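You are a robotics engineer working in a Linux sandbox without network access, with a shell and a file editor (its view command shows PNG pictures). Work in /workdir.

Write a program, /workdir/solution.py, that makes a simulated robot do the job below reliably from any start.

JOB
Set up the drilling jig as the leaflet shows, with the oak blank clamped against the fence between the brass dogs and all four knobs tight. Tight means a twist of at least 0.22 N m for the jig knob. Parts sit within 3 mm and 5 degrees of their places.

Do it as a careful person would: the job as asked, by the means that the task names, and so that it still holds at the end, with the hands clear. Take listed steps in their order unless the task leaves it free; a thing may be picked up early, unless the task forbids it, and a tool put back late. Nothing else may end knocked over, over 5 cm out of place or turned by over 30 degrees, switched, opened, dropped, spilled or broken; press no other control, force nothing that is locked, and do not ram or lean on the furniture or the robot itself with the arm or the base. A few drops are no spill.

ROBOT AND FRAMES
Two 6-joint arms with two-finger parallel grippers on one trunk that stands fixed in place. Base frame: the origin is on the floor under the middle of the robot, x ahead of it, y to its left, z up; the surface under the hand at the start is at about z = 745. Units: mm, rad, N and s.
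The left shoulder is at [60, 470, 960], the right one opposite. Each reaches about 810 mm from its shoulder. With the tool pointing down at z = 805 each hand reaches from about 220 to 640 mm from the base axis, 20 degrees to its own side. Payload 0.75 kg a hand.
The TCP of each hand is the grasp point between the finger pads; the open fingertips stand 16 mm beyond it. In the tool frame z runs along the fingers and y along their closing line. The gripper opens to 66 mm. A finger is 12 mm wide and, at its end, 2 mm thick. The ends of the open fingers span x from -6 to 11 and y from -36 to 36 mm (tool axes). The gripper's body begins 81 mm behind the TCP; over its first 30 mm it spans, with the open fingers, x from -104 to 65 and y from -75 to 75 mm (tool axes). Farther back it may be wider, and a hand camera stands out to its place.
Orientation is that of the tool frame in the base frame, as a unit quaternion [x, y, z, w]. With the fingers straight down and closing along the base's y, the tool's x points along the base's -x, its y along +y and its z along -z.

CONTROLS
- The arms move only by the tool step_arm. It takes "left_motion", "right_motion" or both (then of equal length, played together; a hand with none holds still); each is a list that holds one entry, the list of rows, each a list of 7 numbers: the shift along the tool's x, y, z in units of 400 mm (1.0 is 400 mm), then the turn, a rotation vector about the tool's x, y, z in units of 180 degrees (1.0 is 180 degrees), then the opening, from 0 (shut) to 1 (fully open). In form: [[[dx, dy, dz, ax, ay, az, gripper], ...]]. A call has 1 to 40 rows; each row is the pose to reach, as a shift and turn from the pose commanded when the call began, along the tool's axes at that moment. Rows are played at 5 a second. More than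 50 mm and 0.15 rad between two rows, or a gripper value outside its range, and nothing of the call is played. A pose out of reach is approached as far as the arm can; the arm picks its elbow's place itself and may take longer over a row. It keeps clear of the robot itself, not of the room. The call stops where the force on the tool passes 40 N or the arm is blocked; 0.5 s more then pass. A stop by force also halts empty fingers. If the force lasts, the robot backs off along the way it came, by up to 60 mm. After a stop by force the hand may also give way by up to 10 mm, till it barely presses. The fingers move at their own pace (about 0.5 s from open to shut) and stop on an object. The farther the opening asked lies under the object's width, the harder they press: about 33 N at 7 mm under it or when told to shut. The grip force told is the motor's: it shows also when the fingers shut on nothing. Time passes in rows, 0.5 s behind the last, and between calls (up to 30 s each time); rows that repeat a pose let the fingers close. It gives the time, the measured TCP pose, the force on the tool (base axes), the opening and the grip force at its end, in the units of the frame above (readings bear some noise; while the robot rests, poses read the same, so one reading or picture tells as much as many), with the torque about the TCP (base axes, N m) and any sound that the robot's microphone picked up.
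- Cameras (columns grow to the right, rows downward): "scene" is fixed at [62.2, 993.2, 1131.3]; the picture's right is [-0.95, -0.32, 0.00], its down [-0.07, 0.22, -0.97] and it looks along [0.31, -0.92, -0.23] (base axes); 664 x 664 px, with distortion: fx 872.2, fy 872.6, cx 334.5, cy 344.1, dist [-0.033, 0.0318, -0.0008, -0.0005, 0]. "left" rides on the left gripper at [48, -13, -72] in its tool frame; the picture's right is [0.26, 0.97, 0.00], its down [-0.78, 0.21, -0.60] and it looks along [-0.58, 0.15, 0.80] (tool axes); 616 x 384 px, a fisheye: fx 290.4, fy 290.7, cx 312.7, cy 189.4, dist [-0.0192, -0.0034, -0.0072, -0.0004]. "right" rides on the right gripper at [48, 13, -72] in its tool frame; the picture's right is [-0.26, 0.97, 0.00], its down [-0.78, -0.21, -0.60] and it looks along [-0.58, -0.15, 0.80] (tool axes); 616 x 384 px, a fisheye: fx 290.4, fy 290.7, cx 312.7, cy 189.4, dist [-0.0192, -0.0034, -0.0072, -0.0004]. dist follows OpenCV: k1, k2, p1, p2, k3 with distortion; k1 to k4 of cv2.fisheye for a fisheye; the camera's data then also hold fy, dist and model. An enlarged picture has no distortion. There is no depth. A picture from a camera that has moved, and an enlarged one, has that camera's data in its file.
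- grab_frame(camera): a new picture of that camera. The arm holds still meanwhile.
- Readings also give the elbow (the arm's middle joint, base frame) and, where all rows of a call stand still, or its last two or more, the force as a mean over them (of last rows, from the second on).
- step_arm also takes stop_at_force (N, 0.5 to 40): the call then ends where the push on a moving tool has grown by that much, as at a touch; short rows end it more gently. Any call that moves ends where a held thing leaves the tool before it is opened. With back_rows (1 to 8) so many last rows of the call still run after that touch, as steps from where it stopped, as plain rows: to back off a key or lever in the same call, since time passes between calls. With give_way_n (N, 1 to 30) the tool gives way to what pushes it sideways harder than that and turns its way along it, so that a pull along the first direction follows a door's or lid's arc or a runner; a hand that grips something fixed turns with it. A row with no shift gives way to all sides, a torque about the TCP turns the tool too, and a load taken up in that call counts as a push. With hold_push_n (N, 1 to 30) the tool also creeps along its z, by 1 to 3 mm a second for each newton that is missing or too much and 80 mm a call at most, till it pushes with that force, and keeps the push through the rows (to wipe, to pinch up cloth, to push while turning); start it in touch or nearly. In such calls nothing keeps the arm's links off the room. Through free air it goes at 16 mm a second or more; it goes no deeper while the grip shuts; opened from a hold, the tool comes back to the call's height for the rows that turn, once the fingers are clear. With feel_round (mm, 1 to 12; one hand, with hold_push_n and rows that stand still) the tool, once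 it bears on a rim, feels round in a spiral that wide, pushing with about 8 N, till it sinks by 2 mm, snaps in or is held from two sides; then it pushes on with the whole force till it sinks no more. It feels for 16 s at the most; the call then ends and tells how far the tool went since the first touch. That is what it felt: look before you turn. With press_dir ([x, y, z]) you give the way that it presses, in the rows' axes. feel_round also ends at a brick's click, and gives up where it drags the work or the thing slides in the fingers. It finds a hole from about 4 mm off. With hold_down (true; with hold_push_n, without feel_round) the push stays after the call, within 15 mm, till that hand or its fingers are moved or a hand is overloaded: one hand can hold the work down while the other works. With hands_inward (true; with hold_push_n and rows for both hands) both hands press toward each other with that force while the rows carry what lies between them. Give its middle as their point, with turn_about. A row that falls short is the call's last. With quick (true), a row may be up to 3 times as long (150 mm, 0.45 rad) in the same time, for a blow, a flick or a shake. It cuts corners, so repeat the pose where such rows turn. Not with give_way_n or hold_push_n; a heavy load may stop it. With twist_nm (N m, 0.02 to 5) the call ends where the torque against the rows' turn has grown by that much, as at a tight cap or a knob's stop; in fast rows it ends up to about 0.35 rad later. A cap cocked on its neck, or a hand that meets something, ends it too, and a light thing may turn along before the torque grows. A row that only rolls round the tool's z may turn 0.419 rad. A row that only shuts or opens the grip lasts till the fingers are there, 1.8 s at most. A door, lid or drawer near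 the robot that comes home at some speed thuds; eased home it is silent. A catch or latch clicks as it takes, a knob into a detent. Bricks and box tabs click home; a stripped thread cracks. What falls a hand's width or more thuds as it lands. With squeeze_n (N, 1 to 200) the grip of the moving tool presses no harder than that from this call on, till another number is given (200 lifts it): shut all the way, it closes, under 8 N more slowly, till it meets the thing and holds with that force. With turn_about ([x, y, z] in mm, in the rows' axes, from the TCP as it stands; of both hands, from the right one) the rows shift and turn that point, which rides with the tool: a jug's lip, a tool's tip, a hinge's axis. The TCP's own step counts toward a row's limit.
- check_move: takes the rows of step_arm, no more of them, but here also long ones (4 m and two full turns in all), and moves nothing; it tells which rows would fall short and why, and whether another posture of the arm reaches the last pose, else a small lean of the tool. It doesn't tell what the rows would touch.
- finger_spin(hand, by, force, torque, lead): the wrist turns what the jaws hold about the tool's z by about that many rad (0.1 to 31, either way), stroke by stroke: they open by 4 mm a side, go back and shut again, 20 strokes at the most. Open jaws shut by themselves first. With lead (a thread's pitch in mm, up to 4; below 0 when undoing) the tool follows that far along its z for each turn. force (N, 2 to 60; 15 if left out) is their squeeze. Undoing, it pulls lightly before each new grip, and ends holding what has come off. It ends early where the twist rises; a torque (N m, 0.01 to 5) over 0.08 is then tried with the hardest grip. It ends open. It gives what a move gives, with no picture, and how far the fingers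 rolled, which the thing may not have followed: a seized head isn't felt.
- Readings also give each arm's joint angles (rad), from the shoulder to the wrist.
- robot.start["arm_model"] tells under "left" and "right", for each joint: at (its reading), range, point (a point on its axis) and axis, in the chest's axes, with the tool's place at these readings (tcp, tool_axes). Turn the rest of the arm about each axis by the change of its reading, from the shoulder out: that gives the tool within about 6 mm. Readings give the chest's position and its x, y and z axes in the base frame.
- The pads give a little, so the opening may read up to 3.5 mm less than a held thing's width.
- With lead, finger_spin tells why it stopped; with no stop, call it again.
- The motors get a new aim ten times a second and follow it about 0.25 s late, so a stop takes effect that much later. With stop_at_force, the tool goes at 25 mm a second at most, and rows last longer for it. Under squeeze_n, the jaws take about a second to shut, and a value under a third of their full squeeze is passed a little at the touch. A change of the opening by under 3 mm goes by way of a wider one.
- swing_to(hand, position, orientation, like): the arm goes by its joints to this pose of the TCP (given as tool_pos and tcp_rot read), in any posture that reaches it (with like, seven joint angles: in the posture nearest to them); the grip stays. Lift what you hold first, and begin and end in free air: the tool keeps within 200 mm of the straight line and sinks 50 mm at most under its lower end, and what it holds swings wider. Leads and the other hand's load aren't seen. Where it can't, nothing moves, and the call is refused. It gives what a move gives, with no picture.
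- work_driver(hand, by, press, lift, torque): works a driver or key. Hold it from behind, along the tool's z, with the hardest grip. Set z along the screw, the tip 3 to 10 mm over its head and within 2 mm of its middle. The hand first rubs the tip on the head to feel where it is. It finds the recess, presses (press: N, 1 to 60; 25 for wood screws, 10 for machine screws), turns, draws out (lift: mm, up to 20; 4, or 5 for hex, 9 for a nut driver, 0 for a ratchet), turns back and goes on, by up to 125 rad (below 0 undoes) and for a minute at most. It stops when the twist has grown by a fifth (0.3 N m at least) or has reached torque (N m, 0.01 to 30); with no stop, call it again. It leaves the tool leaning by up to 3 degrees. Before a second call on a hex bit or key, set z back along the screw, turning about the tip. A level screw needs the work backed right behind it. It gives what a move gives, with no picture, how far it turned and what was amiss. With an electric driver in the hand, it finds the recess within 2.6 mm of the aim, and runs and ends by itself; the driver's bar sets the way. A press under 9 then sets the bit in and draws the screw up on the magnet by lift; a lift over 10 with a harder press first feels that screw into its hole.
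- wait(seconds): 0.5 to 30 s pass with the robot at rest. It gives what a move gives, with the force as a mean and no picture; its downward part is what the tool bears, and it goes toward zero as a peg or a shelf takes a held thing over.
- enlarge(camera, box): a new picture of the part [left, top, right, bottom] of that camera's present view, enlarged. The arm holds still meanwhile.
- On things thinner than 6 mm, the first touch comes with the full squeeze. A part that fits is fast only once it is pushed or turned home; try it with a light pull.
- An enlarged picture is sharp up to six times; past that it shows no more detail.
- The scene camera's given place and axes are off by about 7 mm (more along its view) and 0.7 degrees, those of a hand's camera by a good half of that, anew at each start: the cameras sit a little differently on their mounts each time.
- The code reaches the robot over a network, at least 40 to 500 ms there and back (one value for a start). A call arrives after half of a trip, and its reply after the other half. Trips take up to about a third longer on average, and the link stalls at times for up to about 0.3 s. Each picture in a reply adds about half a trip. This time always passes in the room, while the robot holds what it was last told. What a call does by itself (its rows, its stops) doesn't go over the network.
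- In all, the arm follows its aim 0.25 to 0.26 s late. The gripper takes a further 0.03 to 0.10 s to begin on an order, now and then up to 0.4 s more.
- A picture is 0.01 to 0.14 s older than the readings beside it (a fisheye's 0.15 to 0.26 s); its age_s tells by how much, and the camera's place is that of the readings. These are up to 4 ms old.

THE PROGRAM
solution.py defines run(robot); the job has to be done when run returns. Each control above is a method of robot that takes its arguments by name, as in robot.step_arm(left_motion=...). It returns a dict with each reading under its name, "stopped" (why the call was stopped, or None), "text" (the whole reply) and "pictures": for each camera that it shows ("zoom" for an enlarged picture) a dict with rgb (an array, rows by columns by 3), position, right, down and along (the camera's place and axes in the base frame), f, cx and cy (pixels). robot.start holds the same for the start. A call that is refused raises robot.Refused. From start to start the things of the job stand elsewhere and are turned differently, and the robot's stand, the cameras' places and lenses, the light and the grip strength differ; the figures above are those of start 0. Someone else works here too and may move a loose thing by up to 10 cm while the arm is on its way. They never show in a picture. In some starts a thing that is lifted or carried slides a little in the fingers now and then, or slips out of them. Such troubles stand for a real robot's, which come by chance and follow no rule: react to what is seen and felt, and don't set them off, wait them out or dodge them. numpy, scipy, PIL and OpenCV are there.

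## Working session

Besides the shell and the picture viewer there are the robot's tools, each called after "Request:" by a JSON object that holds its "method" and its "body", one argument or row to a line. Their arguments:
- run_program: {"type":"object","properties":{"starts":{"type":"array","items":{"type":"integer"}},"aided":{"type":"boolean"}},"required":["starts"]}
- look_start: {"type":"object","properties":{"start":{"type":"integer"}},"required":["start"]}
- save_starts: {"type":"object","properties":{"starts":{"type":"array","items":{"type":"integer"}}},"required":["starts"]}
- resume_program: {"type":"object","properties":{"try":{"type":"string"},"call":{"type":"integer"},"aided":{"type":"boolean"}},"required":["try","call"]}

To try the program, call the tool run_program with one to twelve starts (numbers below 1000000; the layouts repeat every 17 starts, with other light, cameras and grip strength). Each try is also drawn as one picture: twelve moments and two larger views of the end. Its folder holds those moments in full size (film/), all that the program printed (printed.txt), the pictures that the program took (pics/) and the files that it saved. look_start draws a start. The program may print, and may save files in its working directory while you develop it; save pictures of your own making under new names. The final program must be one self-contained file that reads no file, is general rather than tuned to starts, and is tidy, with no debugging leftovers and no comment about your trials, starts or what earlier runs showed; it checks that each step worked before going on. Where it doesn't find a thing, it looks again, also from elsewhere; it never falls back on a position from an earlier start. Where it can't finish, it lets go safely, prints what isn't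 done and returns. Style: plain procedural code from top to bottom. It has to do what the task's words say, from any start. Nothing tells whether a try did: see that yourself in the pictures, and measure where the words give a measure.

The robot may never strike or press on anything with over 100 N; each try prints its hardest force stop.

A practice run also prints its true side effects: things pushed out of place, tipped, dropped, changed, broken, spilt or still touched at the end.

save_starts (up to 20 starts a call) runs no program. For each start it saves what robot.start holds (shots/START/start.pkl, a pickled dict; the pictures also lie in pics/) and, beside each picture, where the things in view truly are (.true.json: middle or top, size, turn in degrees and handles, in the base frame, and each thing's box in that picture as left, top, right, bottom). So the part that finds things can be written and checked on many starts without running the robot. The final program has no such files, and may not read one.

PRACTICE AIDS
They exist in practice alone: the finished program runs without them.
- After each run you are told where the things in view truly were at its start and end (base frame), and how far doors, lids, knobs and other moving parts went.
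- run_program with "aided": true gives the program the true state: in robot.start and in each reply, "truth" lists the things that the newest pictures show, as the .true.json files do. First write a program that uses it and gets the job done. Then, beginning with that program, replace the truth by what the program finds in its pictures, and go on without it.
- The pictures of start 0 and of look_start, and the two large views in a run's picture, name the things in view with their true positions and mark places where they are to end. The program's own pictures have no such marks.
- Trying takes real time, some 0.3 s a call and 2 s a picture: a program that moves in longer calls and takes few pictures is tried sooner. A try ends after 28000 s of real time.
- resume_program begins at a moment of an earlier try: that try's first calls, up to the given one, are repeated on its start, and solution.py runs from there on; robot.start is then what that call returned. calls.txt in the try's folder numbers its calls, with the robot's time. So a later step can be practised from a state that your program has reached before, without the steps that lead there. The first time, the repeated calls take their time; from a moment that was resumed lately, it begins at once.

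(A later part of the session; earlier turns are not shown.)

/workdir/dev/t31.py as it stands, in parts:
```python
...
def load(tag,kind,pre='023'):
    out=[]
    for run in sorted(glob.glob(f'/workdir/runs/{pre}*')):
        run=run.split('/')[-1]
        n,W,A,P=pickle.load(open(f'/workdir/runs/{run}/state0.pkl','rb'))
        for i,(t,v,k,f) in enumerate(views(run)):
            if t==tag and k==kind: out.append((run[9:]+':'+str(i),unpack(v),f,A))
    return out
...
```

```bash
cd /workdir; cat src/p4.py
```

```text
# ---------------------------------------------------------------- finding things

MAT_HALF = np.array([170.0, 400.0])
TABLE_BEYOND = np.array([[-45.0, -75.0], [70.0, 340.0]])
STOCK = {'fence': 1, 'blank': 1, 'insert': 1, 'arm': 2, 'dog': 2, 'post': 2, 'knob': 4, 'washer': 4}


def learn_tint(h, views):
    """The mat's colour in one camera, taken from all round the plate."""
    band = apply(WORLD['plate']['pose'], [[x, side * y, 0] for x in range(-200, 100, 10) for y in (175, 240, 310) for side in (-1, 1)])
    colours = []
    for view in views:
        uv = project(view, band)
        colours.append(sample(view['rgb'], uv)[sample(view['clear'], uv) > 0])
    ARMS[h]['tint'] = np.median(np.vstack(colours), 0).astype(np.float32)


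def measure_mat(views):
    low, high = WORLD['mat'] + [[-120], [120]]
    green, count = from_above(views, 'mat', MAT, low, high, 3)
    green = np.where(count > 0.02, green, 0.4).astype(np.float32)
    for _, x, y, _ in peaks(green, MAT_HALF[0] - 3, MAT_HALF[1] - 3, [0.0], low, 3, 12, 1, 0.2):
        WORLD['mat'] = np.array([x, y]) + [-MAT_HALF, MAT_HALF]


def rests(kind):
    """The ways a part can lie on a level surface: its pose about the middle of its footprint, the
    footprint's half sizes (the second is 0 where it is round) and its height."""
    solids = np.array(SHAPES[kind]['solids'])
    ways = [(pose(), solids[:, 2].max(), solids[:, 3].max(), solids[:, 5].max())]
    if kind == 'washer':
        return [(pose(8 * Z), 12, 0, 18)] + ways
    for turn in {'dog': [90 * Y, 55 * Y], 'post': [90 * Y, 55 * Y, 125 * Y], 'knob': [90 * Y, 50 * Y, 180 * Y]}.get(kind, [90 * X]):
        points = SHAPES[kind]['edges'][:, :3] @ rot(turn * DEG).T
        low, high = points.min(0), points.max(0)
        half = (high - low) / 2
        ways.append((pose(half[2] * Z - (low + high) / 2, rot(turn * DEG)), half[0], half[1] * (kind != 'knob'), 2 * half[2]))
    return ways


def middle_of(kind, T):
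    return apply(T, SHAPES[kind]['solids'][-1][5] / 2 * Z)


def overlaps(kind, point, others):
    """Whether a part with its middle at the point would have to overlap one of the others."""
    for other, T in others:
        _, _, half_x, half_y, _, top = np.array(SHAPES[other]['solids']).max(0)
        x, y, z = apply(inv(T), point)
        if other not in ('plate', 'strip') and (other != 'washer' or kind == 'washer'):
            if abs(x) < half_x + 5 and abs(y) < (half_y or half_x) + 5 and -12 < z < top + 10 * (other == 'washer'):
                return True
    return False


def best_views(kind, T, views, count):
    def worth(view):
        uv = project(view, apply(T, SHAPES[kind]['edges'][::3, :3]))
        return (sample(mask_for(view, kind), uv) > 0).mean() / length(view['camera'][:3, 3] - T[:3, 3])
    return [view for view in sorted(views, key=worth)[::-1][:count] if worth(view) > 0]


def filled(kind, T, views, others):
    """How much of the part's supposed picture has its colour."""
    points = np.vstack([solid_corners(solid) for solid in SHAPES[kind]['solids']])
    centre = points.mean(0)
    points = apply(T, np.vstack([centre + (points - centre) * share for share in (0.45, 0.6, 0.75)]))
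    values, others = [], [other for other in others if other[0] != 'plate' or kind != 'inlay']
    for view in views:
        uv = project(view, points)
        seen = (sample(mask_for(view, kind), uv) > 0) & ~shadowed(points, view['camera'][:3, 3], others)
        values += list(sample(likeness(view, kind), uv)[seen])
    return float(np.mean(values)) if values else 0.0


def belief(kind, match, fill):
    """How sure a find is, from the shares of its edges and of its colour that are there.
    A vivid colour tells much; bare steel may show none."""
    sure = match * min(1.0, fill / 0.45) + 0.15 * (kind in ('dog', 'post', 'arm')) * ramp(fill, 0.5, 0.75)
    return max(sure, (match - 0.12) * (kind == 'washer'))


def doubts(kind, T):
    """How often a closer look has shown no such part at this place."""
    return sum(other == kind and length(place - middle_of(kind, T)) < 12 for other, place in WORLD['refuted'])


def try_place(kind, start, views, others):
    """Fit a part from a rough pose: lying level, or else leaning on something.
    A washer is so small that a slight lean cannot be told from the views' errors."""
    size = 290 / min(length(view['camera'][:3, 3] - start[:3, 3]) for view in views)
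    level, leaning, half = (15, 15, 0.7, 0.4, 0.4, 15), (15, 15, 6, 15, 15, 15), np.ptp(part_points(kind), axis=0) / 2
    tips = [about(start[:3, 3], np.r_[0, 0, min(0.45, 12 / half[1 - k]) * half[1 - k], sign * min(0.45, 12 / half[1 - k]) * start[:3, k]]) @ start
            for k in (0, 1) for sign in (-1, 1) if abs(start[2, 2]) > 0.9]
    best = dict(score=-1.0)
    for T, spread, enough in [(start, level, 1.0), (start, leaning, 0.85)] + [(T, leaning, 0.7) for T in tips]:
        for by_colour in (3, 0) if kind == 'washer' else (3,):
            if best['score'] < enough and (len(views) > 1 or spread is level):
                found = fit(kind, T, views, spread, (max(10, 8 * size), 7, 5, 3, 3, 2, 2)[1 - by_colour // 3:], others, by_colour=by_colour)
                found['score'] = found['match'] * min(1, found['good'] / 25, 0.4 + 2 * found['seen']) - 0.06 * (spread is leaning)
                if kind == 'washer':
                    eyes = apply(inv(found['pose']), [view['camera'][:3, 3] for view in views])
                    found['score'] *= ramp((eyes[:, 2] / np.linalg.norm(eyes, axis=1)).max(), 0.4, 0.65)
                    if found['pose'][2, 2] > 0.94 and abs(found['pose'][2, 3] - start[2, 3]) < 4.5:
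                        found['pose'] = pose([*found['pose'][:2, 3], start[2, 3]])
                best = max(best, found, key=lambda f: f['score'])
    return best


def jiggle(kind, found, views, others, floor):
    """Refit an unclear find from many poses round it that touch the floor."""
    random, points = np.random.default_rng(0), part_points(kind)
    found['score'] -= 0.015 * max(0, abs(apply(found['pose'], points)[:, 2].min() - floor) - 3)
    for _ in range(30):
        T = found['pose'] @ spin(random.uniform(0, SHAPES[kind]['period']))
        T = about(middle_of(kind, T), random.normal(0, [5, 5, 0, 0.2, 0.2, 0.2])) @ T
        T = shifted(T, (floor - apply(T, points)[:, 2].min()) * Z)
        other = fit(kind, T, views, (5, 5, 0.7, 10, 10, 10), (6, 5, 3, 3, 2, 2), others)
        other['score'] = other['match'] * min(1, other['good'] / 25, 0.4 + 2 * other['seen']) - 0.06
        found = max(found, other, key=lambda f: f['score'])
    return found


def likely_places(kind, views, z, half_x, half_y, low, high):
    """Places and headings on the level z where the colours suit a footprint, or the edges a washer."""
    yaws = np.arange(0, np.pi / 2 if half_x == half_y else np.pi, min(0.3, 8 / half_x)) if half_y else [0.0]
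    found = peaks(from_above(views, kind, z, low, high, 2)[0], half_x, half_y, yaws, low, 2, 6, STOCK[kind] + 3, 0.22)
    if kind == 'washer':
        found += peaks(ring_maps(views, z, low, high, 1.25, [ring_kernel(1.25)])[0], 1, 0, yaws, low, 1.25, 6, 14, 0.33)
    return [place[1:] for place in found]


def look_alikes(kind, rest):
    """The turns of a resting part that its footprint does not tell apart."""
    if kind == 'knob':
        return np.arange(2 if abs(rest[2, 2]) > 0.9 else 12) * np.pi / 6
    return (0, np.pi) if kind == 'arm' or (kind in ('dog', 'post') and rest[2, 2] < 0.9) else (0,)


def facing(T, view):
    """From 0 to 1, how squarely a view shows a face of the washer at T."""
    eye = apply(inv(T), view['camera'][:3, 3])
    return abs(eye[2]) / length(eye)


def fit_leaning(x, y, yaw, floor, views, others):
    """Fit a washer that leans about a level axis. Seen edge on, any line would pass for it, so only
    the views that show its face decide on its score. Returns the score, the pose and those views."""
    starts = [pose([x, y, floor + 12 * np.sin(tilt)], rot(yaw * Z) @ rot(tilt * X)) for tilt in np.array([35, 62, 90, 118, 145]) * DEG]
    near, spread = best_views('washer', starts[2], views, 8), (4, 4, 2, 10, 10, 10)
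    if near:
        T = max((fit('washer', T, near[:5], spread, (5, 4, 3, 2, 2), others) for T in starts), key=lambda f: f['match'] * f['good'])['pose']
        near = [view for view in near if facing(T, view) > 0.25][:4]
    if not near:
        return 0.0, starts[2], near
    found = fit('washer', T, near, spread, (3, 2, 2), others)
    T = found['pose'] @ spin(np.pi * (found['pose'][2, 2] < 0), X)
    return found['match'] * min(1, found['good'] / 70) * (T[2, 2] < 0.88) * ramp(max(facing(T, view) for view in near), 0.2, 0.3), T, near


def leaning_washers(views, low, high, levels, ground, lowest):
    """Fits at the places where an oval shows that a washer may lean on something or stand on edge."""
    aspects, yaws = zip(*product((0.3, 0.48, 0.7), np.arange(12) * np.pi / 12))
    kernels, fits = [ring_kernel(1.25, *shape) for shape in zip(aspects, yaws)], []
    for level in levels:
        for _, x, y, yaw in summits(ring_maps(views, level + 11, low, high, 1.25, kernels), yaws, low, 1.25, 11, 14 + len(views), 0.36):
            floor = np.clip(level, *(-headroom(heights, np.array([[x, y, 0]])) for heights in (lowest, ground)))
            if abs(floor - level) < 15:
                fits.append(fit_leaning(x, y, yaw, floor, views, things()))
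    return fits


def search(kind, views, low, high, levels, most):
    """Parts of a kind that lie at about these levels within a rectangle and are not known yet, the surest first."""
    others, candidates = things(), []
    ground = height_map(others if kind == 'washer' else [(p['kind'], p['pose']) for p in [WORLD['plate']] + mounted()], kind == 'washer')
    lowest, usual = -widened(-ground, 8), int(kind == 'washer' and len(levels) > 1)
    for level, (way, (rest, half_x, half_y, height)) in product(levels, enumerate(rests(kind))):
        for x, y, yaw in likely_places(kind, views, level + height / 2, half_x, half_y, low, high):
            floor = -headroom(ground, np.array([[x, y, 0]]))
            middle = np.array([x, y, floor + height / 2])
            taken = others + [(kind, T) for score, T, _ in candidates if score > 0.85]
            if abs(floor - level) > 17 or overlaps(kind, middle, taken):
                continue
            starts = [pose([x, y, floor], rot((yaw + turn) * Z)) @ rest for turn in look_alikes(kind, rest)]
            near = best_views(kind, starts[0], views, 3)
            if not near:
                continue
            found = max((try_place(kind, start, near, others) for start in starts), key=lambda f: f['score'])
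            if kind == 'knob' and len(near) > 1 and 0.3 < found['score'] < 0.7 and filled(kind, found['pose'], near, others) > 0.4:
                found = jiggle(kind, found, near, others, floor)
            T = shifted(found['pose'], np.clip(-1 - headroom(lowest, apply(found['pose'], part_points(kind))), 0, 5) * Z)
            candidates.append((found['score'] * (1 if way == usual else 0.95 - 0.1 * usual), T, near))
    if usual and all(score < 0.8 for score, _, _ in candidates):
        candidates += leaning_washers(views, low, high, levels, ground, lowest)
    chosen = []
    for _ in range(most):
        scores = [dict(score=belief(kind, score * 0.8 ** doubts(kind, T), filled(kind, T, near, others)), pose=T)
                  for score, T, near in candidates if not overlaps(kind, middle_of(kind, T), others)]
        if scores:
            chosen.append(max(scores, key=lambda found: found['score']))
            others.append((kind, chosen[-1]['pose']))
    return chosen


def mounted():
    return [part for part in PARTS if part['home'] is not None]


def loose(kind):
    return [part for part in PARTS if part['kind'] == kind and part['pose'] is not None and part['home'] is None]


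def missing(kind):
    """The parts of a kind that are neither in a hand nor at a known place."""
    return [p for p in PARTS if p['kind'] == kind and p['pose'] is None and not any(arm['held'] is p for arm in ARMS.values())]


def locate(kinds, views, bounds, least, levels=(MAT - 3,)):
    """Give the missing parts the places that the views show within the bounds; says whether none is missing then."""
    bounds = np.clip(bounds, *(WORLD['mat'] + TABLE_BEYOND))
    for kind in kinds:
        parts = missing(kind)
        for part, found in zip(parts, search(kind, views, *bounds, levels, len(parts)) if parts and views else []):
            print('  found', kind, found['pose'][:3, 3], 'tilt %.0f score %.2f' % (np.degrees(np.arccos(min(1, found['pose'][2, 2]))), found['score']))  # dev
            if found['score'] > least:
                part['pose'] = found['pose']
    return not any(missing(kind) for kind in kinds)


def add_strips():
    """The washers lie in pairs on thin strips of wood, which the fingers have to miss."""
    washers = [part['pose'][:3, 3] for part in loose('washer')]
    for k, a in enumerate(washers):
        for b in washers[:k]:
            if length(a - b) < 85:
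                PARTS.append(new_part('strip', pose([*(a + b)[:2] / 2, MAT], rot(np.arctan2(*(a - b)[1::-1]) * Z))))


def new_part(kind, T=None):
    """Home: its pose in the plate's frame once it is mounted. Failed: the grasps that did not work on it.
    Pushes: the ways in which it was nudged."""
    return dict(kind=kind, pose=T, home=None, failed=[], staged=0, pushes=[])


def round_the_plate(offsets):
    return [np.r_[WORLD['plate']['pose'][:2, 3] + offset, MAT] for offset in offsets]


def first_survey():
    return views_of(round_the_plate([(70, 300), (-70, 300), (-200, 300), (-200, 70), (-200, -100), (-190, -340), (-50, -380), (90, -340)]), 290)


def second_survey():
    return views_of(round_the_plate([(40, -420), (-130, -420), (-130, -240), (40, -220), (-20, 0), (-170, -10), (-140, 220), (30, 220),
                                     (40, 390), (-140, 390)]), 250, 0.3)


def side_survey():
    return views_of(round_the_plate([(100, 470), (-30, 470), (-170, 470), (-170, 630), (-30, 630), (100, 630)]), 270, -0.3)


def look_for(kind, last=None):
    """Seek a missing part: round the place where it was last, then all over the mat, then beside it."""
    levels, count, views = (MAT - 3, MAT + 30, MAT + 48, MAT + 66), len(missing(kind)), []
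    if last is not None:
        centre = np.r_[last[:2, 3], MAT]
        for yaw, offsets in ((0.0, [(-20, 45, 0), (20, -45, 0)]), (0.5, [(70, 60, 0), (-80, 60, 0), (-80, -60, 0), (70, -60, 0)])):
            views += views_of(centre + offsets, 250, yaw)
            reach = 135 + np.array(SHAPES[kind]['solids'])[:, 2].max()
            locate([kind], views, centre[:2] + [[-reach], [reach]], 0.6, levels)
            if len(missing(kind)) < count:
                break
    for survey, margin, least in ((first_survey, 90, 0.6), (second_survey, 90, 0.53), (side_survey, 400, 0.48)):
        if len(missing(kind)) == count:
            views += survey()
            locate([kind], views, WORLD['mat'] + [[-margin], [margin]], least, levels)
    WORLD['log'] += [('search', view, 'plate', WORLD['plate'].copy()) for view in views]  # dev
    return len(missing(kind)) < count
```

```bash
cd /workdir; cat src/p1.py
```

```text
"""Sets up the drilling jig. Lengths are in mm and angles in rad unless a name says degrees.

The hand cameras find the plate, which also serves as the target on which both arms are
calibrated. Each part is then found, grasped, measured in the hand, put in and checked.
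"""
from itertools import product

import cv2
import numpy as np
from scipy.spatial.transform import Rotation

X, Y, Z = np.eye(3)
DEG = np.pi / 180
TABLE, MAT = 745.0, 756.0

SHOULDER = {'left': np.array([60.0, 470.0, 959.9]), 'right': np.array([60.0, -470.0, 959.9])}
SIGN = {'left': np.array([-1.0, 1, 1, -1, 1, -1]), 'right': np.ones(6)}
UPPER, BEND, FORE, HAND = 305.86, 0.1957, 300.1, 199.7
JOINTS = [0, 1, 3, 4, 5, 6]
LOW = np.array([-3.05, -1.81, 0.50, -3.05, 0.15, -3.05]) + 0.03
HIGH = np.array([3.05, 1.22, 3.10, 3.05, 2.19, 3.05]) - 0.03
LENS = np.array([48.5, 0.0, -73.0])
FULL_OPENING = 66.0

WORLD = {}
ARMS = {}
PARTS = []


class GaveUp(Exception):
    """The job cannot go on."""


# ---------------------------------------------------------------- geometry

def rot(w):
    return cv2.Rodrigues(np.asarray(w, float))[0]


def turn_of(R):
    return Rotation.from_matrix(R).as_rotvec()


def pose(p=(0, 0, 0), R=None):
    T = np.eye(4)
    T[:3, 3] = p
    if R is not None:
        T[:3, :3] = R
    return T


def spin(angle, axis=Z):
    return pose(R=rot(angle * axis))


def inv(T):
    return pose(-T[:3, :3].T @ T[:3, 3], T[:3, :3].T)


def apply(T, points):
    return np.asarray(points, float) @ T[:3, :3].T + T[:3, 3]


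def twist(d):
    return pose(d[:3], rot(d[3:]))


def gap(A, B):
    """Shift and turn that take pose A to pose B, in base axes."""
    return np.r_[B[:3, 3] - A[:3, 3], turn_of(B[:3, :3] @ A[:3, :3].T)]


def shifted(T, d):
    return pose(d) @ T


def heading(T):
    return np.arctan2(T[1, 0], T[0, 0])


def length(v):
    return float(np.linalg.norm(v))


def wrap(angle, period=2 * np.pi):
    return (angle + period / 2) % period - period / 2


def hand_pose(p, yaw=0.0, tilt=0.0, roll=0.0):
    """The camera looks towards yaw; with tilt the fingers lean that way too."""
    return pose(p, rot(yaw * Z) @ rot((np.pi - tilt) * Y) @ rot(roll * X))


# ---------------------------------------------------------------- arm model

def chain(h, q, jacobian=False):
    base = rot(q[0] * Z)
    fore = base @ rot((q[1] + q[2]) * Y)
    rolled = fore @ rot(q[3] * Z)
    R = rolled @ rot(q[4] * Y) @ rot(q[5] * Z)
    elbow = SHOULDER[h] + UPPER * base @ rot((q[1] + BEND) * Y)[:, 2]
    wrist = elbow + FORE * fore[:, 2]
    T = pose(wrist + HAND * R[:, 2], R)
    if not jacobian:
        return T
    axes = np.array([Z, base[:, 1], base[:, 1], fore[:, 2], rolled[:, 1], R[:, 2]])
    points = np.array([SHOULDER[h], SHOULDER[h], elbow, wrist, wrist, wrist])
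    return T, np.vstack([np.cross(axes, T[:3, 3] - points).T, axes.T])


def about(point, d):
    return pose(point) @ twist(d) @ pose(-point)


def set_errors(h, errors):
    """Errors of an arm: six joint offsets, the place of its base and the mount of its camera."""
    ARMS[h].update(errors=errors, base=about(SHOULDER[h], errors[6:12]), mount=about(LENS, errors[12:]))


def true_pose(h, q=None):
    arm = ARMS[h]
    return arm['base'] @ chain(h, (arm['q'] if q is None else q) + arm['errors'][:6])


def joints_for(h, T, slack=0.0):
    """Joint readings at which the tool truly is at T, or None where the arm does not reach."""
    arm = ARMS[h]
    T = inv(arm['base']) @ T
    w = T[:3, 3] - HAND * T[:3, 2] - SHOULDER[h]
    cosine = (w @ w - UPPER ** 2 - FORE ** 2) / (2 * UPPER * FORE)
    if abs(cosine) >= 1:
        return None
    fold = np.arccos(cosine)
    swing = np.arctan2(w[1], w[0])
    pitch = np.arctan2(np.hypot(w[0], w[1]), w[2]) - np.arctan2(FORE * np.sin(fold), UPPER + FORE * cosine)
    M = (rot(swing * Z) @ rot((pitch + fold) * Y)).T @ T[:3, :3]
    q = np.array([swing, pitch - BEND, fold + BEND, np.arctan2(M[1, 2], M[0, 2]),
                  np.arccos(np.clip(M[2, 2], -1, 1)), np.arctan2(M[2, 1], -M[2, 0])]) - arm['errors'][:6]
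    return q if np.all(q > LOW + slack) and np.all(q < HIGH - slack) else None


# ---------------------------------------------------------------- motion

def note(reply):
    """Keep the readings; the tool's finer position sharpens the rounded joint angles."""
    weight = np.r_[[25.0] * 3, [1200.0] * 3]
    for h, arm in ARMS.items():
        q = np.array(reply[h + '_joint angles'])[JOINTS] * SIGN[h]
        read = pose(reply[h + '_tool_pos'], Rotation.from_quat(reply[h + '_tcp_rot']).as_matrix())
        T, J = chain(h, q, True)
        J = J * weight[:, None]
        arm['q'] = q + np.linalg.solve(J.T @ J + np.eye(6) / 0.0006 ** 2, J.T @ (gap(T, read) * weight))
        arm['width'] = reply[h + '_gripper_width']
    return reply


def begin(robot):
    WORLD.clear()
    PARTS.clear()
    WORLD['robot'] = robot
    for h in SHOULDER:
        ARMS[h] = dict(command=np.array(robot.start['arm_model'][h]['at'])[JOINTS] * SIGN[h],
                       opening=FULL_OPENING, held=None, parked=False, adrift=False, sightings=[],
                       lag=np.array([[0, -15, -8, 0, 0, 0], [4, 12, 5, 2, 2, 3]]).T / 1000.0,
                       doubt=np.diag([3, 8, 5, 2, 2, 2, 2, 4, 3, 1, 1, 2]) ** 2 / 1e6)
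        set_errors(h, np.zeros(18))
    note(robot.start)


def send(h, commands, openings=None, **options):
    """Play joint commands, one a row; steps too long for a row are divided."""
    arm = ARMS[h]
    openings = np.broadcast_to(arm['opening'] if openings is None else openings, len(commands))
    steps, last, before = [], arm['command'], chain(h, arm['command'])
    for q, opening in zip(commands, openings):
        after = chain(h, q)
        d = gap(before, after)
        rolls_only = np.abs(q - last)[:5].max() < 1e-9
        count = int(max(length(d[:3]) / 44, length(d[3:]) / (0.4 if rolls_only else 0.14))) + 1
        steps += [(last + (q - last) * (k + 1) / count, opening) for k in range(count)]
        last, before = q, after
    for first in range(0, len(steps), 40):
        origin, rows = inv(chain(h, arm['command'])), []
        for q, opening in steps[first:first + 40]:
            D = origin @ chain(h, q)
            rows.append(np.r_[D[:3, 3] / 400, turn_of(D[:3, :3]) / np.pi, opening / FULL_OPENING].tolist())
        reply = note(WORLD['robot'].step_arm(**{h + '_motion': [rows]}, **options))
        arm.update(command=q, opening=float(opening))
        if reply['stopped']:
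            resync(h, arm['q'] + arm['lag'][:, 0])
            break
    return reply


def learn_lag(h, way, travelled):
    """Track each joint's sag and its friction band from how far it stays behind its command.
    Near full reach the arm's own aim is slack along the reach, which tells nothing of either."""
    arm, moved, loaded = ARMS[h], np.flatnonzero(way), np.array([0, 1, 1, 0, 0, 0])
    slack = np.array([0, -0.5, 1, 0, -0.5, 0]) * 0.004 / np.sin((arm['q'][2] - BEND) / 2)
    noise = (np.eye(6) * 0.003 ** 2 + np.outer(slack, slack))[np.ix_(moved, moved)]
    doubt = arm['doubt'] + np.diag(np.r_[0.0002 + (0.0006 + 0.003 * loaded) * travelled, 0.0001 + 0.0007 * loaded * travelled] ** 2)
    H, state = np.hstack([np.eye(6), np.diag(way)])[moved], arm['lag'].T.ravel()
    gain = doubt @ H.T @ np.linalg.inv(H @ doubt @ H.T + noise)
    state = state + gain @ ((arm['command'] - arm['q'])[moved] - H @ state)
    arm.update(lag=np.c_[state[:6], np.clip(state[6:], 0.0015, 0.03)], doubt=doubt - gain @ H @ doubt)


def lead(h, start, targets, pace):
    """Commands that take the joints through the targets, each leading by its friction band."""
    commands, way = [], np.zeros(6)
    for q in targets:
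        way = np.where(np.abs(q - start) > 0.0005, np.sign(q - start), 0)
        d = gap(chain(h, start), chain(h, q))
        count = int(max(length(d[:3]), length(d[3:]) * 260, np.abs(q - start).max() * 130) / pace) + 1
        ahead = ARMS[h]['lag'][:, 0] + way * ARMS[h]['lag'][:, 1]
        commands += [start + (q - start) * (k + 1) / count + ahead for k in range(count)]
        start = q
    return commands, way


def drive(h, targets, pace=35.0, opening=None, free=True, rest=1):
    """Move through joint targets at about pace mm a row. Free: nothing is touched on the way."""
    start = ARMS[h]['q']
    commands, way = lead(h, start, targets, pace)
    reply = send(h, commands + commands[-1:] * rest, opening)
    if free and not reply['stopped']:
        moved = ARMS[h]['q'] - (targets[-2] if len(targets) > 1 else start)
        learn_lag(h, way * (way * moved > 0.0004), min(1.0, length(ARMS[h]['q'] - start)))
    return reply


def resync(h, q):
    """Go to joint angles by an absolute order, after which the commanded pose is known exactly."""
    T, robot = chain(h, q), WORLD['robot']
    ARMS[h].update(command=q, adrift=False)
    try:
        note(robot.swing_to(hand=h, position=T[:3, 3].tolist(), like=np.insert(q * SIGN[h], 2, 0).tolist(),
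                            orientation=Rotation.from_matrix(T[:3, :3]).as_quat().tolist()))
    except robot.Refused:
        print('  refused')  # dev
        ARMS[h]['adrift'] = True
```

```bash
cd /workdir; python - <<'E'
import pickle,numpy as np
np.set_printoptions(suppress=True,precision=1,linewidth=200)
for s,ks in ((77,[1,2]),(70,[2,3,4,13,14]),(78,[2,3,13,14]),(72,[4,5,16])):
    print(s,[(k,pickle.load(open(f'runs/032_start{s}/state{k}.pkl','rb'))[0]) for k in ks])
E
sed -n 36,50p runs/032_start77/out.txt | cut -c1-200; sed -n 128,150p runs/032_start77/calls.txt | cut -c1-150; echo; sed -n 68,90p runs/032_start70/out.txt | cut -c1-200; echo; sed -n 316,334p runs/032_start78/out.txt | cut -c1-200
```

```text
77 [(1, 132), (2, 199)]
70 [(2, 158), (3, 184), (4, 292), (13, 682), (14, 720)]
78 [(2, 183), (3, 381), (13, 839), (14, 1030)]
72 [(4, 251), (5, 354), (16, 908)]
  home [-0.1  0.1  0.2 -0.2 -0.1 -0.1] match 1.00 good 51 fill 1.00
  pressed right proud 0.0 [ 0.5 -0.5 -0.8] [-4.9, -3.2, 9.0]
  plate [ 0.1  0.1 -0.1  0.1 -0.  -0. ] match 0.98 good 178 [0.1 0.1 0.1]
  home [-0.1 -0.1  0.2 -0.1  0.3 -0. ] match 1.00 good 51 fill 1.00
== fence [70.  0. 30.] right cost 0.3  call 132 293.3
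pick fence right tilt 0 [ 322.6 -170.2  756.3] [ 0.9 -0.1 -0.7] match 1.00 seen 0.62 fill 1.00
  miss [ 0.7  0.7 -0.2] [ 0.7  0.6 -0.2] width 27.5
DROPPED fence [ 430.7 -144.3  846. ] in plate [-42.3  26.2  90. ]
  found fence [ 330.  -150.9  769.6] tilt 90 score 0.77
LOOKED fence True last [ 431.1 -144.7  885.4] calls 4 12s truth [([345.0, -151.0, 770.0], 90)]
nudge fence 19.749519157757945 [0. 1. 0.] 760.0216119193445 20
  pushed right tilt 0 by 20.0 [ 3.4 14.6 -0.6] [-3.5, -7.6, 8.5]
  found fence [ 330.  -138.6  769.8] tilt 90 score 0.89
LOOKED fence True last [ 330.1 -130.9  769.6] calls 4 10s truth [([345.0, -138.0, 770.0], 90)]
nudge fence 21.218930616280197 [-0. -1.  0.] 760.6495868381294 20
128 286.3 s step_arm
129 289.2 s step_arm
130 291.2 s step_arm
131 293.3 s step_arm
132 293.7 s grab_frame
133 297.5 s step_arm
134 297.9 s grab_frame
135 298.5 s grab_frame
136 300.5 s step_arm
137 302.8 s step_arm
138 304.5 s step_arm
139 306.4 s step_arm
140 308.7 s step_arm
141 310.9 s step_arm
142 312.9 s step_arm
143 315.8 s step_arm
144 321.3 s step_arm
145 321.8 s grab_frame
146 324.1 s step_arm
147 324.5 s grab_frame
148 332.0 s step_arm
149 335.0 s step_arm
150 336.2 s step_arm

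  dab 0 aim [0. 0. 0.] poised [-0.2 -0.1  0.2  0.6  0.1] landed [ 0.5 -0.3 -2.5  0.3  0.5  0. ] F 2.3
  sink [ 1.4 -1.  -0.6  0.2  0.  -0.2] F [4.3, 3.4, 5.4]
  plate [-0.6  0.1 -0.1  0.  -0.1 -0.4] match 0.92 good 55 [0.4 0.2 0.5]
  home [ 0.7 -0.4  0.2 -0.2  0.7  0. ] match 0.92 good 36 fill 1.00
== washer [  70. -120.   66.] right cost 1.1  call 184 314.9
pick washer right tilt 1 [ 359.9 -332.2  764. ] [ 0.2  0.2 -0.4] match 0.98 seen 1.00 fill 0.98
  miss [-1.5 -0.3 -1. ] [-1.5 -0.3 -1. ] width 21.3
DROPPED washer [ 431.5 -295.   825.7] in plate [ -42.3 -171.6   69.7]
  found washer [ 381.  -328.7  764. ] tilt 0 score 0.73
LOOKED washer True last [ 432.2 -294.3  866. ] calls 4 8s truth [([379.0, -326.0, 763.0], 36)]
== washer [  70. -120.   66.] right cost 2.5  call 199 338.6
pick washer right tilt 8 [ 381.  -328.7  764. ] [1.9 2.3 0.1] match 0.47 seen 0.92 fill 0.12
  found washer [ 380.3 -329.   762.6] tilt 39 score 0.62
LOOKED washer True last [ 381.  -328.7  764. ] calls 4 8s truth [([379.0, -326.0, 763.0], 36)]
== washer [  70. -120.   66.] right cost 14.7  call 205 348.3
pick washer right tilt 30 [ 380.3 -329.   762.6] [ 0.5  0.2 -0.2] match 0.61 seen 1.00 fill 0.05
  found washer [ 380.3 -328.9  762.1] tilt 37 score 0.46
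  found washer [ 461.4 -431.7  770.5] tilt 0 score 0.46
  found washer [ 461.4 -431.7  770.5] tilt 0 score 0.48
  found washer [ 380.4 -328.5  762.6] tilt 40 score 0.46
  found washer [ 380.4 -328.5  762.6] tilt 40 score 0.46
LOOKED washer False last [ 380.3 -329.   762.6] calls 63 265s truth [([379.0, -326.0, 763.0], 36)]
== washer [  70. -120.   66.] right cost 1.1  call 270 490.4

  home [-0.   0.1  3.7  0.3  0.2 -0. ] match 0.36 good 17 fill 1.00
  plate [ 0.4  0.2  0.2  0.3 -0.1  0.3] match 0.83 good 146 [0.1 0.2 0.1]
  home [-0.   0.1 -0.2  0.1  0.1 -0. ] match 0.31 good 14 fill 1.00
  plate [ 0.   0.1  0.8  0.2 -0.2 -0.4] match 0.85 good 159 [0.1 0.2 0.1]
  home [ 0.7  0.5 -1.6  0.3  0.5 -0. ] match 0.33 good 14 fill 1.00
  found washer [544.3 -67.2 786. ] tilt 0 score 0.40
  found washer [ 463.1 -223.7  818. ] tilt 0 score 0.39
  found washer [ 462.1 -113.6  818. ] tilt 0 score 0.40
  found washer [ 463.1 -224.   818. ] tilt 0 score 0.39
  found washer [ 462.  -113.7  818. ] tilt 0 score 0.38
  found washer [ 670.8 -177.4  784. ] tilt 0 score 0.38
  found washer [ 463.4 -224.7  817.3] tilt 4 score 0.42
  found washer [ 683.7 -134.9  800. ] tilt 0 score 0.41
  found washer [ 463.4 -224.7  817.3] tilt 4 score 0.42
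  found washer [ 683.7 -134.9  800. ] tilt 0 score 0.41
LOOKED washer False last [ 510.6 -114.3  822.5] calls 63 157s truth [([539.0, -16.0, 767.0], 76), ([494.0, -112.0, 829.0], 90), ([591.0, -51.0, 823.0], 0), ([590.0, -291.0, 823.0], 0)]
  found washer [679.8 -76.1 787.6] tilt 25 score 0.45
  found washer [ 462.7 -112.9  818. ] tilt 0 score 0.40
  found washer [ 462.6 -223.8  818. ] tilt 0 score 0.46
```

```bash
cd /workdir; cat src/p5.py
```

```text
# ---------------------------------------------------------------- choosing grasps

# width between the pads; heights of the fingertips and of the pads' contact in the part's frame (fingertips
# that are higher than the contact go on down till they scrape the ground); places along the part
HOLDS = {
    'insert': dict(width=50, depths=[(10, 14)], along=[0]),
    'fence': dict(width=28, depths=[(12, 24), (20, 28)], along=[0, 15, 30]),
    'blank': dict(width=50, depths=[(7, 12.5)], along=[0, 15, 30]),
    'arm': dict(width=24, depths=[(2.5, 8), (6.5, 10.5)], along=[-12, -30, 10, 30]),
    'dog': dict(width=19, depths=[(23, 31)], along=[0]),
    'post': dict(width=16, depths=[(21, 28)], along=[0]),
    'washer': dict(width=24, depths=[(-3, 1), (2.5, 1)], along=[0]),
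    'knob': dict(width=37, depths=[(9, 17)], along=[0]),
}
TILTS = (0, 8, 15, 22, 30, 37, 45, -10, -20, -30, -45)
MARGINS = {10: 0.0, 6: 0.5, 3: 1.5, 1: 3.5}
EASY = 4.4
FIRST_TURN = 40 * DEG


def grasp_at(along, yaw, tilt, tip, contact):
    """The tool's pose in a part's frame, with the lowest corner of the fingertips at the height tip."""
    corner = 5.2 * abs(np.sin(tilt))
    back = max((contact - tip - corner) / np.cos(tilt), 1.5)
    height = tip + corner + back * np.cos(tilt)
    return hand_pose([along, 0, height], yaw, tilt) @ pose([-2.6, 0, back - 16])


def grasps(kind):
    """Ways to hold a part: a cost, the tool's pose in the part's frame, the width between the
    pads and whether the hold is exact enough to put the part in."""
    hold, options = HOLDS[kind], []
    _, _, half_x, half_y, _, top = SHAPES[kind]['solids'][-1]
    for k, (tip, contact) in enumerate(hold['depths']):
        for n, along in enumerate(hold['along']):
            for yaw in {'arm': (0, np.pi), 'knob': (np.pi / 6,)}.get(kind, (0,)):
                for tilt in TILTS:
                    G = grasp_at(along if kind == 'arm' else -along * np.sign(tilt), yaw, tilt * DEG, tip, contact)
                    if kind == 'knob' and not tilt:
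                        G[:2, 3] = 0
                    if tip > contact:
                        G[0, 3] += np.clip(tilt / 8, -3.5, 3.5)
                    body = apply(G, BODY)
                    over = (np.abs(body[:, 0]) < half_x + 8) & (np.abs(body[:, 1]) < (half_y or half_x) + 8)
                    if (tilt or not along or kind == 'arm') and not np.any(over & (body[:, 2] < top + 7)):
                        cost = (6 if kind == 'washer' else 0.8) * k + (0.4 if kind == 'arm' else 1.0) * n + (abs(tilt) / 18) ** 1.5 + (tilt < 0) * 0.3
                        options.append(dict(cost=cost, pose=G, width=hold['width'], exact=True, scrapes=tip > contact))
    return options + [dict(cost=cost, pose=G, width=width, exact=False) for cost, G, width in rough_grasps(kind)]


def rough_grasps(kind):
    """Cost, pose and width of the holds that only serve to set a part down anew: where it lies on its side,
    leans on something or is hard to reach."""
    _, _, half_x, half_y, _, top = SHAPES[kind]['solids'][-1]
    if kind in ('dog', 'post'):
        return [(2.0, hand_pose([0, 0, 22], 0, tilt * DEG) @ pose([-2.6, 0, -11]), HOLDS[kind]['width'])
                for tilt in (-110, -90, -70, 70, 90, 110)]
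    if kind == 'knob':
        return ([(2.5, hand_pose([0, 0, 17], 0, tilt * DEG) @ pose([-2.6, 0, -9]), 41) for tilt in range(-135, 136, 15)]
                + [(2.5, hand_pose([0, 0, 5], yaw, tilt * DEG) @ pose([-2.6, 0, -13]), 21) for tilt in (128, 135, 142) for yaw in (0, np.pi / 6)])
    options, aside = [], min(0.6 * half_x, 30)
    for roll, along, yaw, tilt in product(np.array([-90, -35, -15, -7, 0, 7, 15, 35, 90]) * DEG, (0, -aside, aside),
                                          (0, np.pi)[:1 + (kind == 'arm')], (0, 0.35, -0.35)):
        held = min(top, 16) if abs(roll) < 0.5 else top
        width = 2 * half_y * np.cos(roll) + held * abs(np.sin(roll))
        depth = 3 - half_y / 2 if abs(roll) > 1 else 3 + abs(roll) * 3
        G = pose([along, 0, top - held / 2], rot(roll * X)) @ hand_pose([0, 0, 0], yaw, tilt) @ pose([-2.6, 0, depth - 16])
        if abs(roll) < 0.5:
            G = shifted(G, (top - (held - 2 if roll else 6) - apply(G, fingers(width + 4))[:, 2].min()) * Z)
        options.append((3.0 + abs(along) / 30 + abs(tilt), G, width))
    return options * bool(half_y)


GRASPS = {kind: grasps(kind) for kind in HOLDS}


def variants(kind, T, any_turn=False):
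    """The poses that look the same as T, or that serve as well."""
    period = 0 if any_turn else SHAPES[kind]['period']
    if not period:
        level = np.cross(T[:3, 2], Z)
        if length(level) > 0.3:
            T = T @ spin(np.arctan2(-level @ T[:3, 0], level @ T[:3, 1]))
        period = np.pi / 12
    return [T @ spin(k * period) for k in range(round(2 * np.pi / period))]


def clearance_maps(items):
    heights = height_map(items)
    return {margin: widened(heights, margin) for margin in MARGINS}


def crowding(maps, T, opening):
    """A cost for how near the hand at T comes to its surroundings; infinite where it does not fit."""
    room = headroom(maps[6], apply(T, BODY))
    if room < 4:
        return np.inf
    tips = apply(T, fingers(opening))
    for margin, cost in MARGINS.items():
        if headroom(maps[margin], tips) > 0.5:
            return cost + max(0, 14 - room) / 8
    return np.inf


def strain(h, T):
    """A cost for the arm's posture at T; infinite where it does not reach with some play."""
    q = joints_for(h, T, 0.03) if T[2, 2] < -0.5 and abs(T[2, 1]) < 0.85 else None
    if q is None or joints_for(h, shifted(T, 45 * Z)) is None:
        return np.inf
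    return 3 * max(0, 0.85 - q[2]) + 4 * abs(T[2, 1]) + 20 * max(0, abs(T[2, 1]) - 0.68) + 0.15 * abs(q[5]) + 2 * max(0, abs(q[5]) - 2.7) + 0.3 * abs(q[3])


def holds_at(kind, T, maps, keys=None, turn=0.0):
    """For each hand and grasp that works on a part at T, and on through a turn, the cost and the look-alike pose to use."""
    options, alike = {}, variants(kind, T, bool(turn))
    for h, k in keys or [(h, k) for h in ARMS for k in range(len(GRASPS[kind]))]:
        grasp, best = GRASPS[kind][k], np.inf
        for cost, V in sorted(((strain(h, V @ grasp['pose']), V) for V in alike), key=lambda option: option[0]):
            if cost >= best:
                break
            cost += crowding(maps, V @ grasp['pose'], grasp['width'] + 4)
            if turn:
                end = V @ spin(turn) @ grasp['pose']
                cost = max(cost, strain(h, end) + crowding(maps, end, grasp['width'] + 4))
            if cost < best and (not turn or abs(joints_for(h, end)[5] - joints_for(h, V @ grasp['pose'])[5]) < 2):
                best, options[h, k] = cost, (cost, V)
    return options


def effort(kind, holds):
    """The cost of the easiest of these holds."""
    return min((GRASPS[kind][k]['cost'] + cost for (_, k), (cost, _) in holds.items()), default=np.inf)


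def carry_plan(part, sources, targets):
    """The cheapest grasp that works at both ends of a carry."""
    plans = [dict(cost=GRASPS[part['kind']][k]['cost'] + cost + targets[h, k][0] + 1.5 * part['failed'].count((h, k)),
                  part=part, hand=h, key=(h, k), grasp=GRASPS[part['kind']][k], source=source, target=targets[h, k][1])
             for (h, k), (cost, source) in sources.items() if (h, k) in targets]
    return min(plans, key=lambda plan: plan['cost'], default=dict(cost=np.inf))


def free_spots(kind, rest, maps, count):
    """Places on the mat or the plate with room for a part that rests so, spread evenly."""
    low, high = WORLD['mat']
    footing = apply(rest, part_points(kind))[::3] * [1, 1, 0]
    period = 2 * np.pi if rest[2, 2] < 0.5 else min(SHAPES[kind]['period'], np.pi) * bool(SHAPES[kind]['solids'][0][3])
    places = [[x, y, MAT] for x in np.arange(low[0] + 25, high[0] - 24, 15) for y in np.arange(low[1] + 25, high[1] - 24, 15)]
    if kind == 'insert':
        places += list(apply(WORLD['plate']['pose'], [[-68, 0, 30], [-62, -112, 30], [-62, 112, 30]]))
    spots = []
    for place in places:
        for yaw in np.arange(0, period + 0.01, np.pi / 6):
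            T = pose(place, rot(yaw * Z))
            points = apply(T, footing)
            if headroom(maps[10], points) > -1 and np.all(points[:, :2] > low + 4) and np.all(points[:, :2] < high - 4):
                spots.append(T)
    chosen, apart = [], np.full(len(spots), np.inf)
    turns = 2 * np.pi / (period or 1)
    marks = np.array([[*T[:3, 3] * [1, 1, 9], 70 * np.cos(turns * heading(T)), 70 * np.sin(turns * heading(T))] for T in spots])
    for _ in range(min(count, len(spots))):
        chosen.append(int(apart.argmax()))
        apart = np.minimum(apart, np.linalg.norm(marks - marks[chosen[-1]], axis=1))
    return [spots[k] for k in chosen]


def leaning(kind, roll):
    """A bar's pose on one long edge, from which it falls flat when let go."""
    half_y = SHAPES[kind]['solids'][0][3]
    return pose([0, np.sign(roll) * half_y * (np.cos(roll) - 1), half_y * abs(np.sin(roll))], rot(roll * X))


def staging_plan(part, sources, targets, maps):
    """Set a part down where it can be taken anew: by the other hand, or the right way up."""
    kind, plans = part['kind'], []
    _, _, _, half_y, _, top = SHAPES[kind]['solids'][0]
    steepest = min(np.arctan(2 * half_y / top) - 4 * DEG, 50 * DEG)
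    rolls = [0] if any(GRASPS[kind][k]['exact'] for _, k in sources) or not half_y else np.linspace(-steepest, steepest, 5)
    for spot in free_spots(kind, pose(), maps, 60):
        onward = carry_plan(new_part(kind), holds_at(kind, spot, maps, list(targets)), targets)['cost']
        for roll in rolls if onward < np.inf else ():
            first = carry_plan(part, sources, holds_at(kind, spot @ leaning(kind, roll), maps, list(sources)))
            plans.append(dict(first, cost=0.6 * first['cost'] + onward + 2, lands=spot))
    if kind in ('dog', 'post', 'knob') and part['pose'][2, 2] < 0.5 and all(plan['cost'] > 14 for plan in plans):
        rest = rests(kind)[1][0]
        for spot in free_spots(kind, rest, maps, 60):
            there = holds_at(kind, spot @ rest, maps)
            onward = carry_plan(new_part(kind), there, holds_at(kind, spot, maps, list(there)))['cost'] if there else np.inf
            first = carry_plan(part, sources, there)
            plans.append(dict(first, cost=0.6 * first['cost'] + onward + 6, lands=spot @ rest))
    return min(plans, key=lambda plan: plan['cost'], default=dict(cost=np.inf))


def seats(kind, goal, maps):
    """The holds that are exact enough to put a part in at its goal."""
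    exact = [(h, k) for h in ARMS for k, grasp in enumerate(GRASPS[kind]) if grasp['exact']]
    return holds_at(kind, goal, maps, exact, -FIRST_TURN * (kind == 'knob'))


def plan_for(part, goal):
    """Carry a part to its goal with one grasp if that is easy, or else by way of another place."""
    kind, maps = part['kind'], clearance_maps(things(part))
    sources, targets = holds_at(kind, part['pose'], maps), seats(kind, goal, maps)
    best = carry_plan(part, sources, targets)
    if best['cost'] > (50 if kind == 'washer' else EASY) and sources and targets:
        staged = staging_plan(part, sources, targets, maps)
        if staged['cost'] + 2 * part['staged'] < best['cost']:
            return staged
    return best
```

```bash
cd /workdir; python - <<'E'
import pickle,numpy as np
np.set_printoptions(suppress=True,precision=1,linewidth=200)
for s,lo,hi in ((77,132,147),(70,184,199),(78,839,870),(72,251,268)):
    L=pickle.load(open(f'runs/032_start{s}/calls.pkl','rb'))
    print(s)
    for e in L:
        if lo<e['n']<=hi:
            kw=e.get('kw',{}); m=kw.get('left_motion') or kw.get('right_motion')
            h='left' if 'left_motion' in kw else 'right'
            print(' ',e['n'],e['name'],h if m and e['name']=='step_arm' else '',e['rows'],[round(r[6]*66) for r in m[0]][-3:] if m and e['name']=='step_arm' else '',e['r'].get(h+'_gripper_width'),e['r'].get(h+'_tool_pos'))
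E
```

```text
77
  133 step_arm right 12 [66, 66, 66] 65.6 [321.7, -169.0, 835.3]
  134 grab_frame  0  65.6 [321.7, -169.0, 835.3]
  135 grab_frame  0  65.6 [321.7, -169.0, 835.3]
  136 step_arm right 4 [42, 42, 42] 41.5 [322.2, -170.1, 806.5]
  137 step_arm right 7 [42, 42, 42] 41.5 [322.5, -169.7, 789.3]
  138 step_arm right 4 [42, 42, 42] 41.5 [320.6, -171.4, 784.1]
  139 step_arm right 5 [0, 0, 0] 27.5 [320.6, -171.3, 784.1]
  140 step_arm right 7 [0, 0, 0] 27.5 [321.3, -171.2, 813.5]
  141 step_arm right 6 [0, 34, 34] 34.4 [427.9, -145.4, 874.8]
  142 step_arm right 4 [0, 0, 0] 0.1 [428.9, -144.7, 875.7]
  143 step_arm right 10 [0, 0, 0] 0.1 [428.2, -145.7, 914.3]
  144 step_arm right 22 [0, 0, 0] 0.1 [417.7, -92.5, 922.1]
  145 grab_frame  0  0.1 [417.7, -92.5, 922.1]
  146 step_arm right 5 [0, 0, 0] 0.1 [457.2, -183.8, 923.1]
  147 grab_frame  0  0.1 [457.2, -183.8, 923.1]
70
  185 step_arm right 14 [66, 66, 66] 66.0 [364.2, -326.8, 828.7]
  186 grab_frame  0  66.0 [364.2, -326.8, 828.7]
  187 step_arm right 4 [38, 38, 38] 37.9 [361.9, -328.0, 798.5]
  188 step_arm right 7 [38, 38, 38] 37.9 [364.1, -326.3, 782.4]
  189 step_arm right 5 [38, 38, 38] 37.9 [362.0, -327.2, 778.0]
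  190 step_arm right 2 [38, 38] 37.9 [362.4, -327.0, 777.6]
  191 step_arm right 5 [0, 0, 0] 21.3 [362.3, -327.0, 777.6]
  192 step_arm right 7 [0, 0, 0] 21.3 [362.7, -327.6, 809.7]
  193 step_arm right 4 [0, 30, 30] 30.6 [433.6, -289.3, 839.6]
  194 step_arm right 4 [0, 0, 0] 0.0 [434.4, -288.5, 839.7]
  195 step_arm right 10 [0, 0, 0] 0.0 [434.5, -288.9, 879.9]
  196 step_arm right 6 [0, 0, 0] 0.0 [419.4, -237.5, 920.5]
  197 grab_frame  0  0.0 [419.4, -237.5, 920.5]
  198 step_arm right 5 [0, 0, 0] 0.0 [459.8, -328.7, 920.5]
  199 grab_frame  0  0.0 [459.8, -328.7, 920.5]
78
  840 step_arm right 40 [66, 66, 66] 66.1 [414.3, -381.5, 831.4]
  841 step_arm right 2 [66, 66] 66.1 [414.2, -381.7, 831.5]
  842 grab_frame  0  66.1 [414.2, -381.7, 831.5]
  843 step_arm right 4 [38, 38, 38] 38.1 [410.9, -382.4, 798.9]
  844 step_arm right 5 [38, 38, 38] 38.1 [413.5, -383.5, 783.2]
  845 step_arm right 5 [38, 38, 38] 38.1 [410.9, -384.0, 777.4]
  846 step_arm right 5 [0, 0, 0] 22.2 [410.9, -383.9, 777.3]
  847 step_arm right 4 [0, 0, 0] 22.2 [412.5, -383.3, 810.2]
  848 step_arm right 15 [0, 0, 0] 22.2 [500.6, -123.6, 863.9]
  849 grab_frame  0  22.2 [500.6, -123.6, 863.9]
  850 step_arm right 5 [0, 0, 0] 22.2 [501.9, -122.6, 849.6]
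  851 step_arm right 3 [0, 0, 0] 21.6 [503.1, -122.5, 848.6]
  852 step_arm right 2 [0, 0] 21.6 [502.7, -122.9, 848.7]
  853 step_arm right 7 [0, 0, 0] 8.8 [500.7, -122.9, 838.7]
  854 step_arm right 4 [28, 28, 28] 27.8 [500.1, -123.5, 838.5]
  855 step_arm right 5 [28, 28, 28] 27.8 [499.4, -124.0, 859.4]
  856 step_arm right 6 [66, 66, 66] 65.7 [500.2, -123.0, 884.7]
  857 grab_frame  0  65.7 [500.2, -123.0, 884.7]
  858 step_arm right 12 [66, 66, 66] 65.7 [473.7, -124.0, 912.1]
  859 grab_frame  0  65.7 [473.7, -124.0, 912.1]
  860 step_arm right 8 [66, 66, 66] 65.7 [487.1, -132.4, 918.4]
  861 grab_frame  0  65.7 [487.1, -132.4, 918.4]
  862 step_arm right 18 [66, 66, 66] 65.7 [492.3, -113.2, 918.7]
  863 grab_frame  0  65.7 [492.3, -113.2, 918.7]
  864 step_arm right 8 [66, 66, 66] 65.7 [432.3, -70.3, 913.3]
  865 grab_frame  0  65.7 [432.3, -70.3, 913.3]
  866 step_arm right 5 [66, 66, 66] 65.7 [503.6, -160.6, 923.8]
  867 grab_frame  0  65.7 [503.6, -160.6, 923.8]
  868 step_arm right 7 [66, 66, 66] 65.7 [500.4, -93.5, 901.6]
  869 grab_frame  0  65.7 [500.4, -93.5, 901.6]
  870 step_arm right 5 [66, 66, 66] 65.7 [401.3, -68.0, 923.5]
72
  252 step_arm right 13 [66, 66, 66] 65.8 [295.4, -436.0, 996.7]
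  253 step_arm left 28 [66, 66, 66] 66.0 [374.3, 198.0, 833.1]
  254 grab_frame  0  66.0 [374.3, 198.0, 833.1]
  255 step_arm left 3 [51, 51, 51] 51.2 [373.4, 200.6, 808.6]
  256 step_arm left 5 [51, 51, 51] 51.2 [375.8, 197.9, 791.4]
  257 step_arm left 4 [51, 51, 51] 51.2 [375.5, 199.0, 791.9]
  258 step_arm left 4 [51, 51, 51] 51.2 [375.0, 199.7, 787.4]
  259 step_arm left 5 [0, 0, 0] 34.0 [374.9, 199.6, 787.2]
  260 step_arm left 7 [0, 0, 0] 34.0 [374.8, 200.3, 814.1]
  261 step_arm left 14 [0, 43, 43] 43.1 [485.7, 111.4, 875.1]
  262 step_arm left 4 [0, 0, 0] 0.3 [486.7, 110.1, 875.1]
  263 step_arm left 10 [0, 0, 0] 0.3 [485.1, 111.1, 906.0]
  264 step_arm left 13 [0, 0, 0] 0.3 [471.6, 149.7, 916.1]
  265 grab_frame  0  0.3 [471.6, 149.7, 916.1]
  266 step_arm left 5 [0, 0, 0] 0.3 [449.4, 58.9, 904.3]
  267 grab_frame  0  0.3 [449.4, 58.9, 904.3]
  268 step_arm left 9 [0, 0, 0] 0.3 [531.7, 177.1, 921.2]
```

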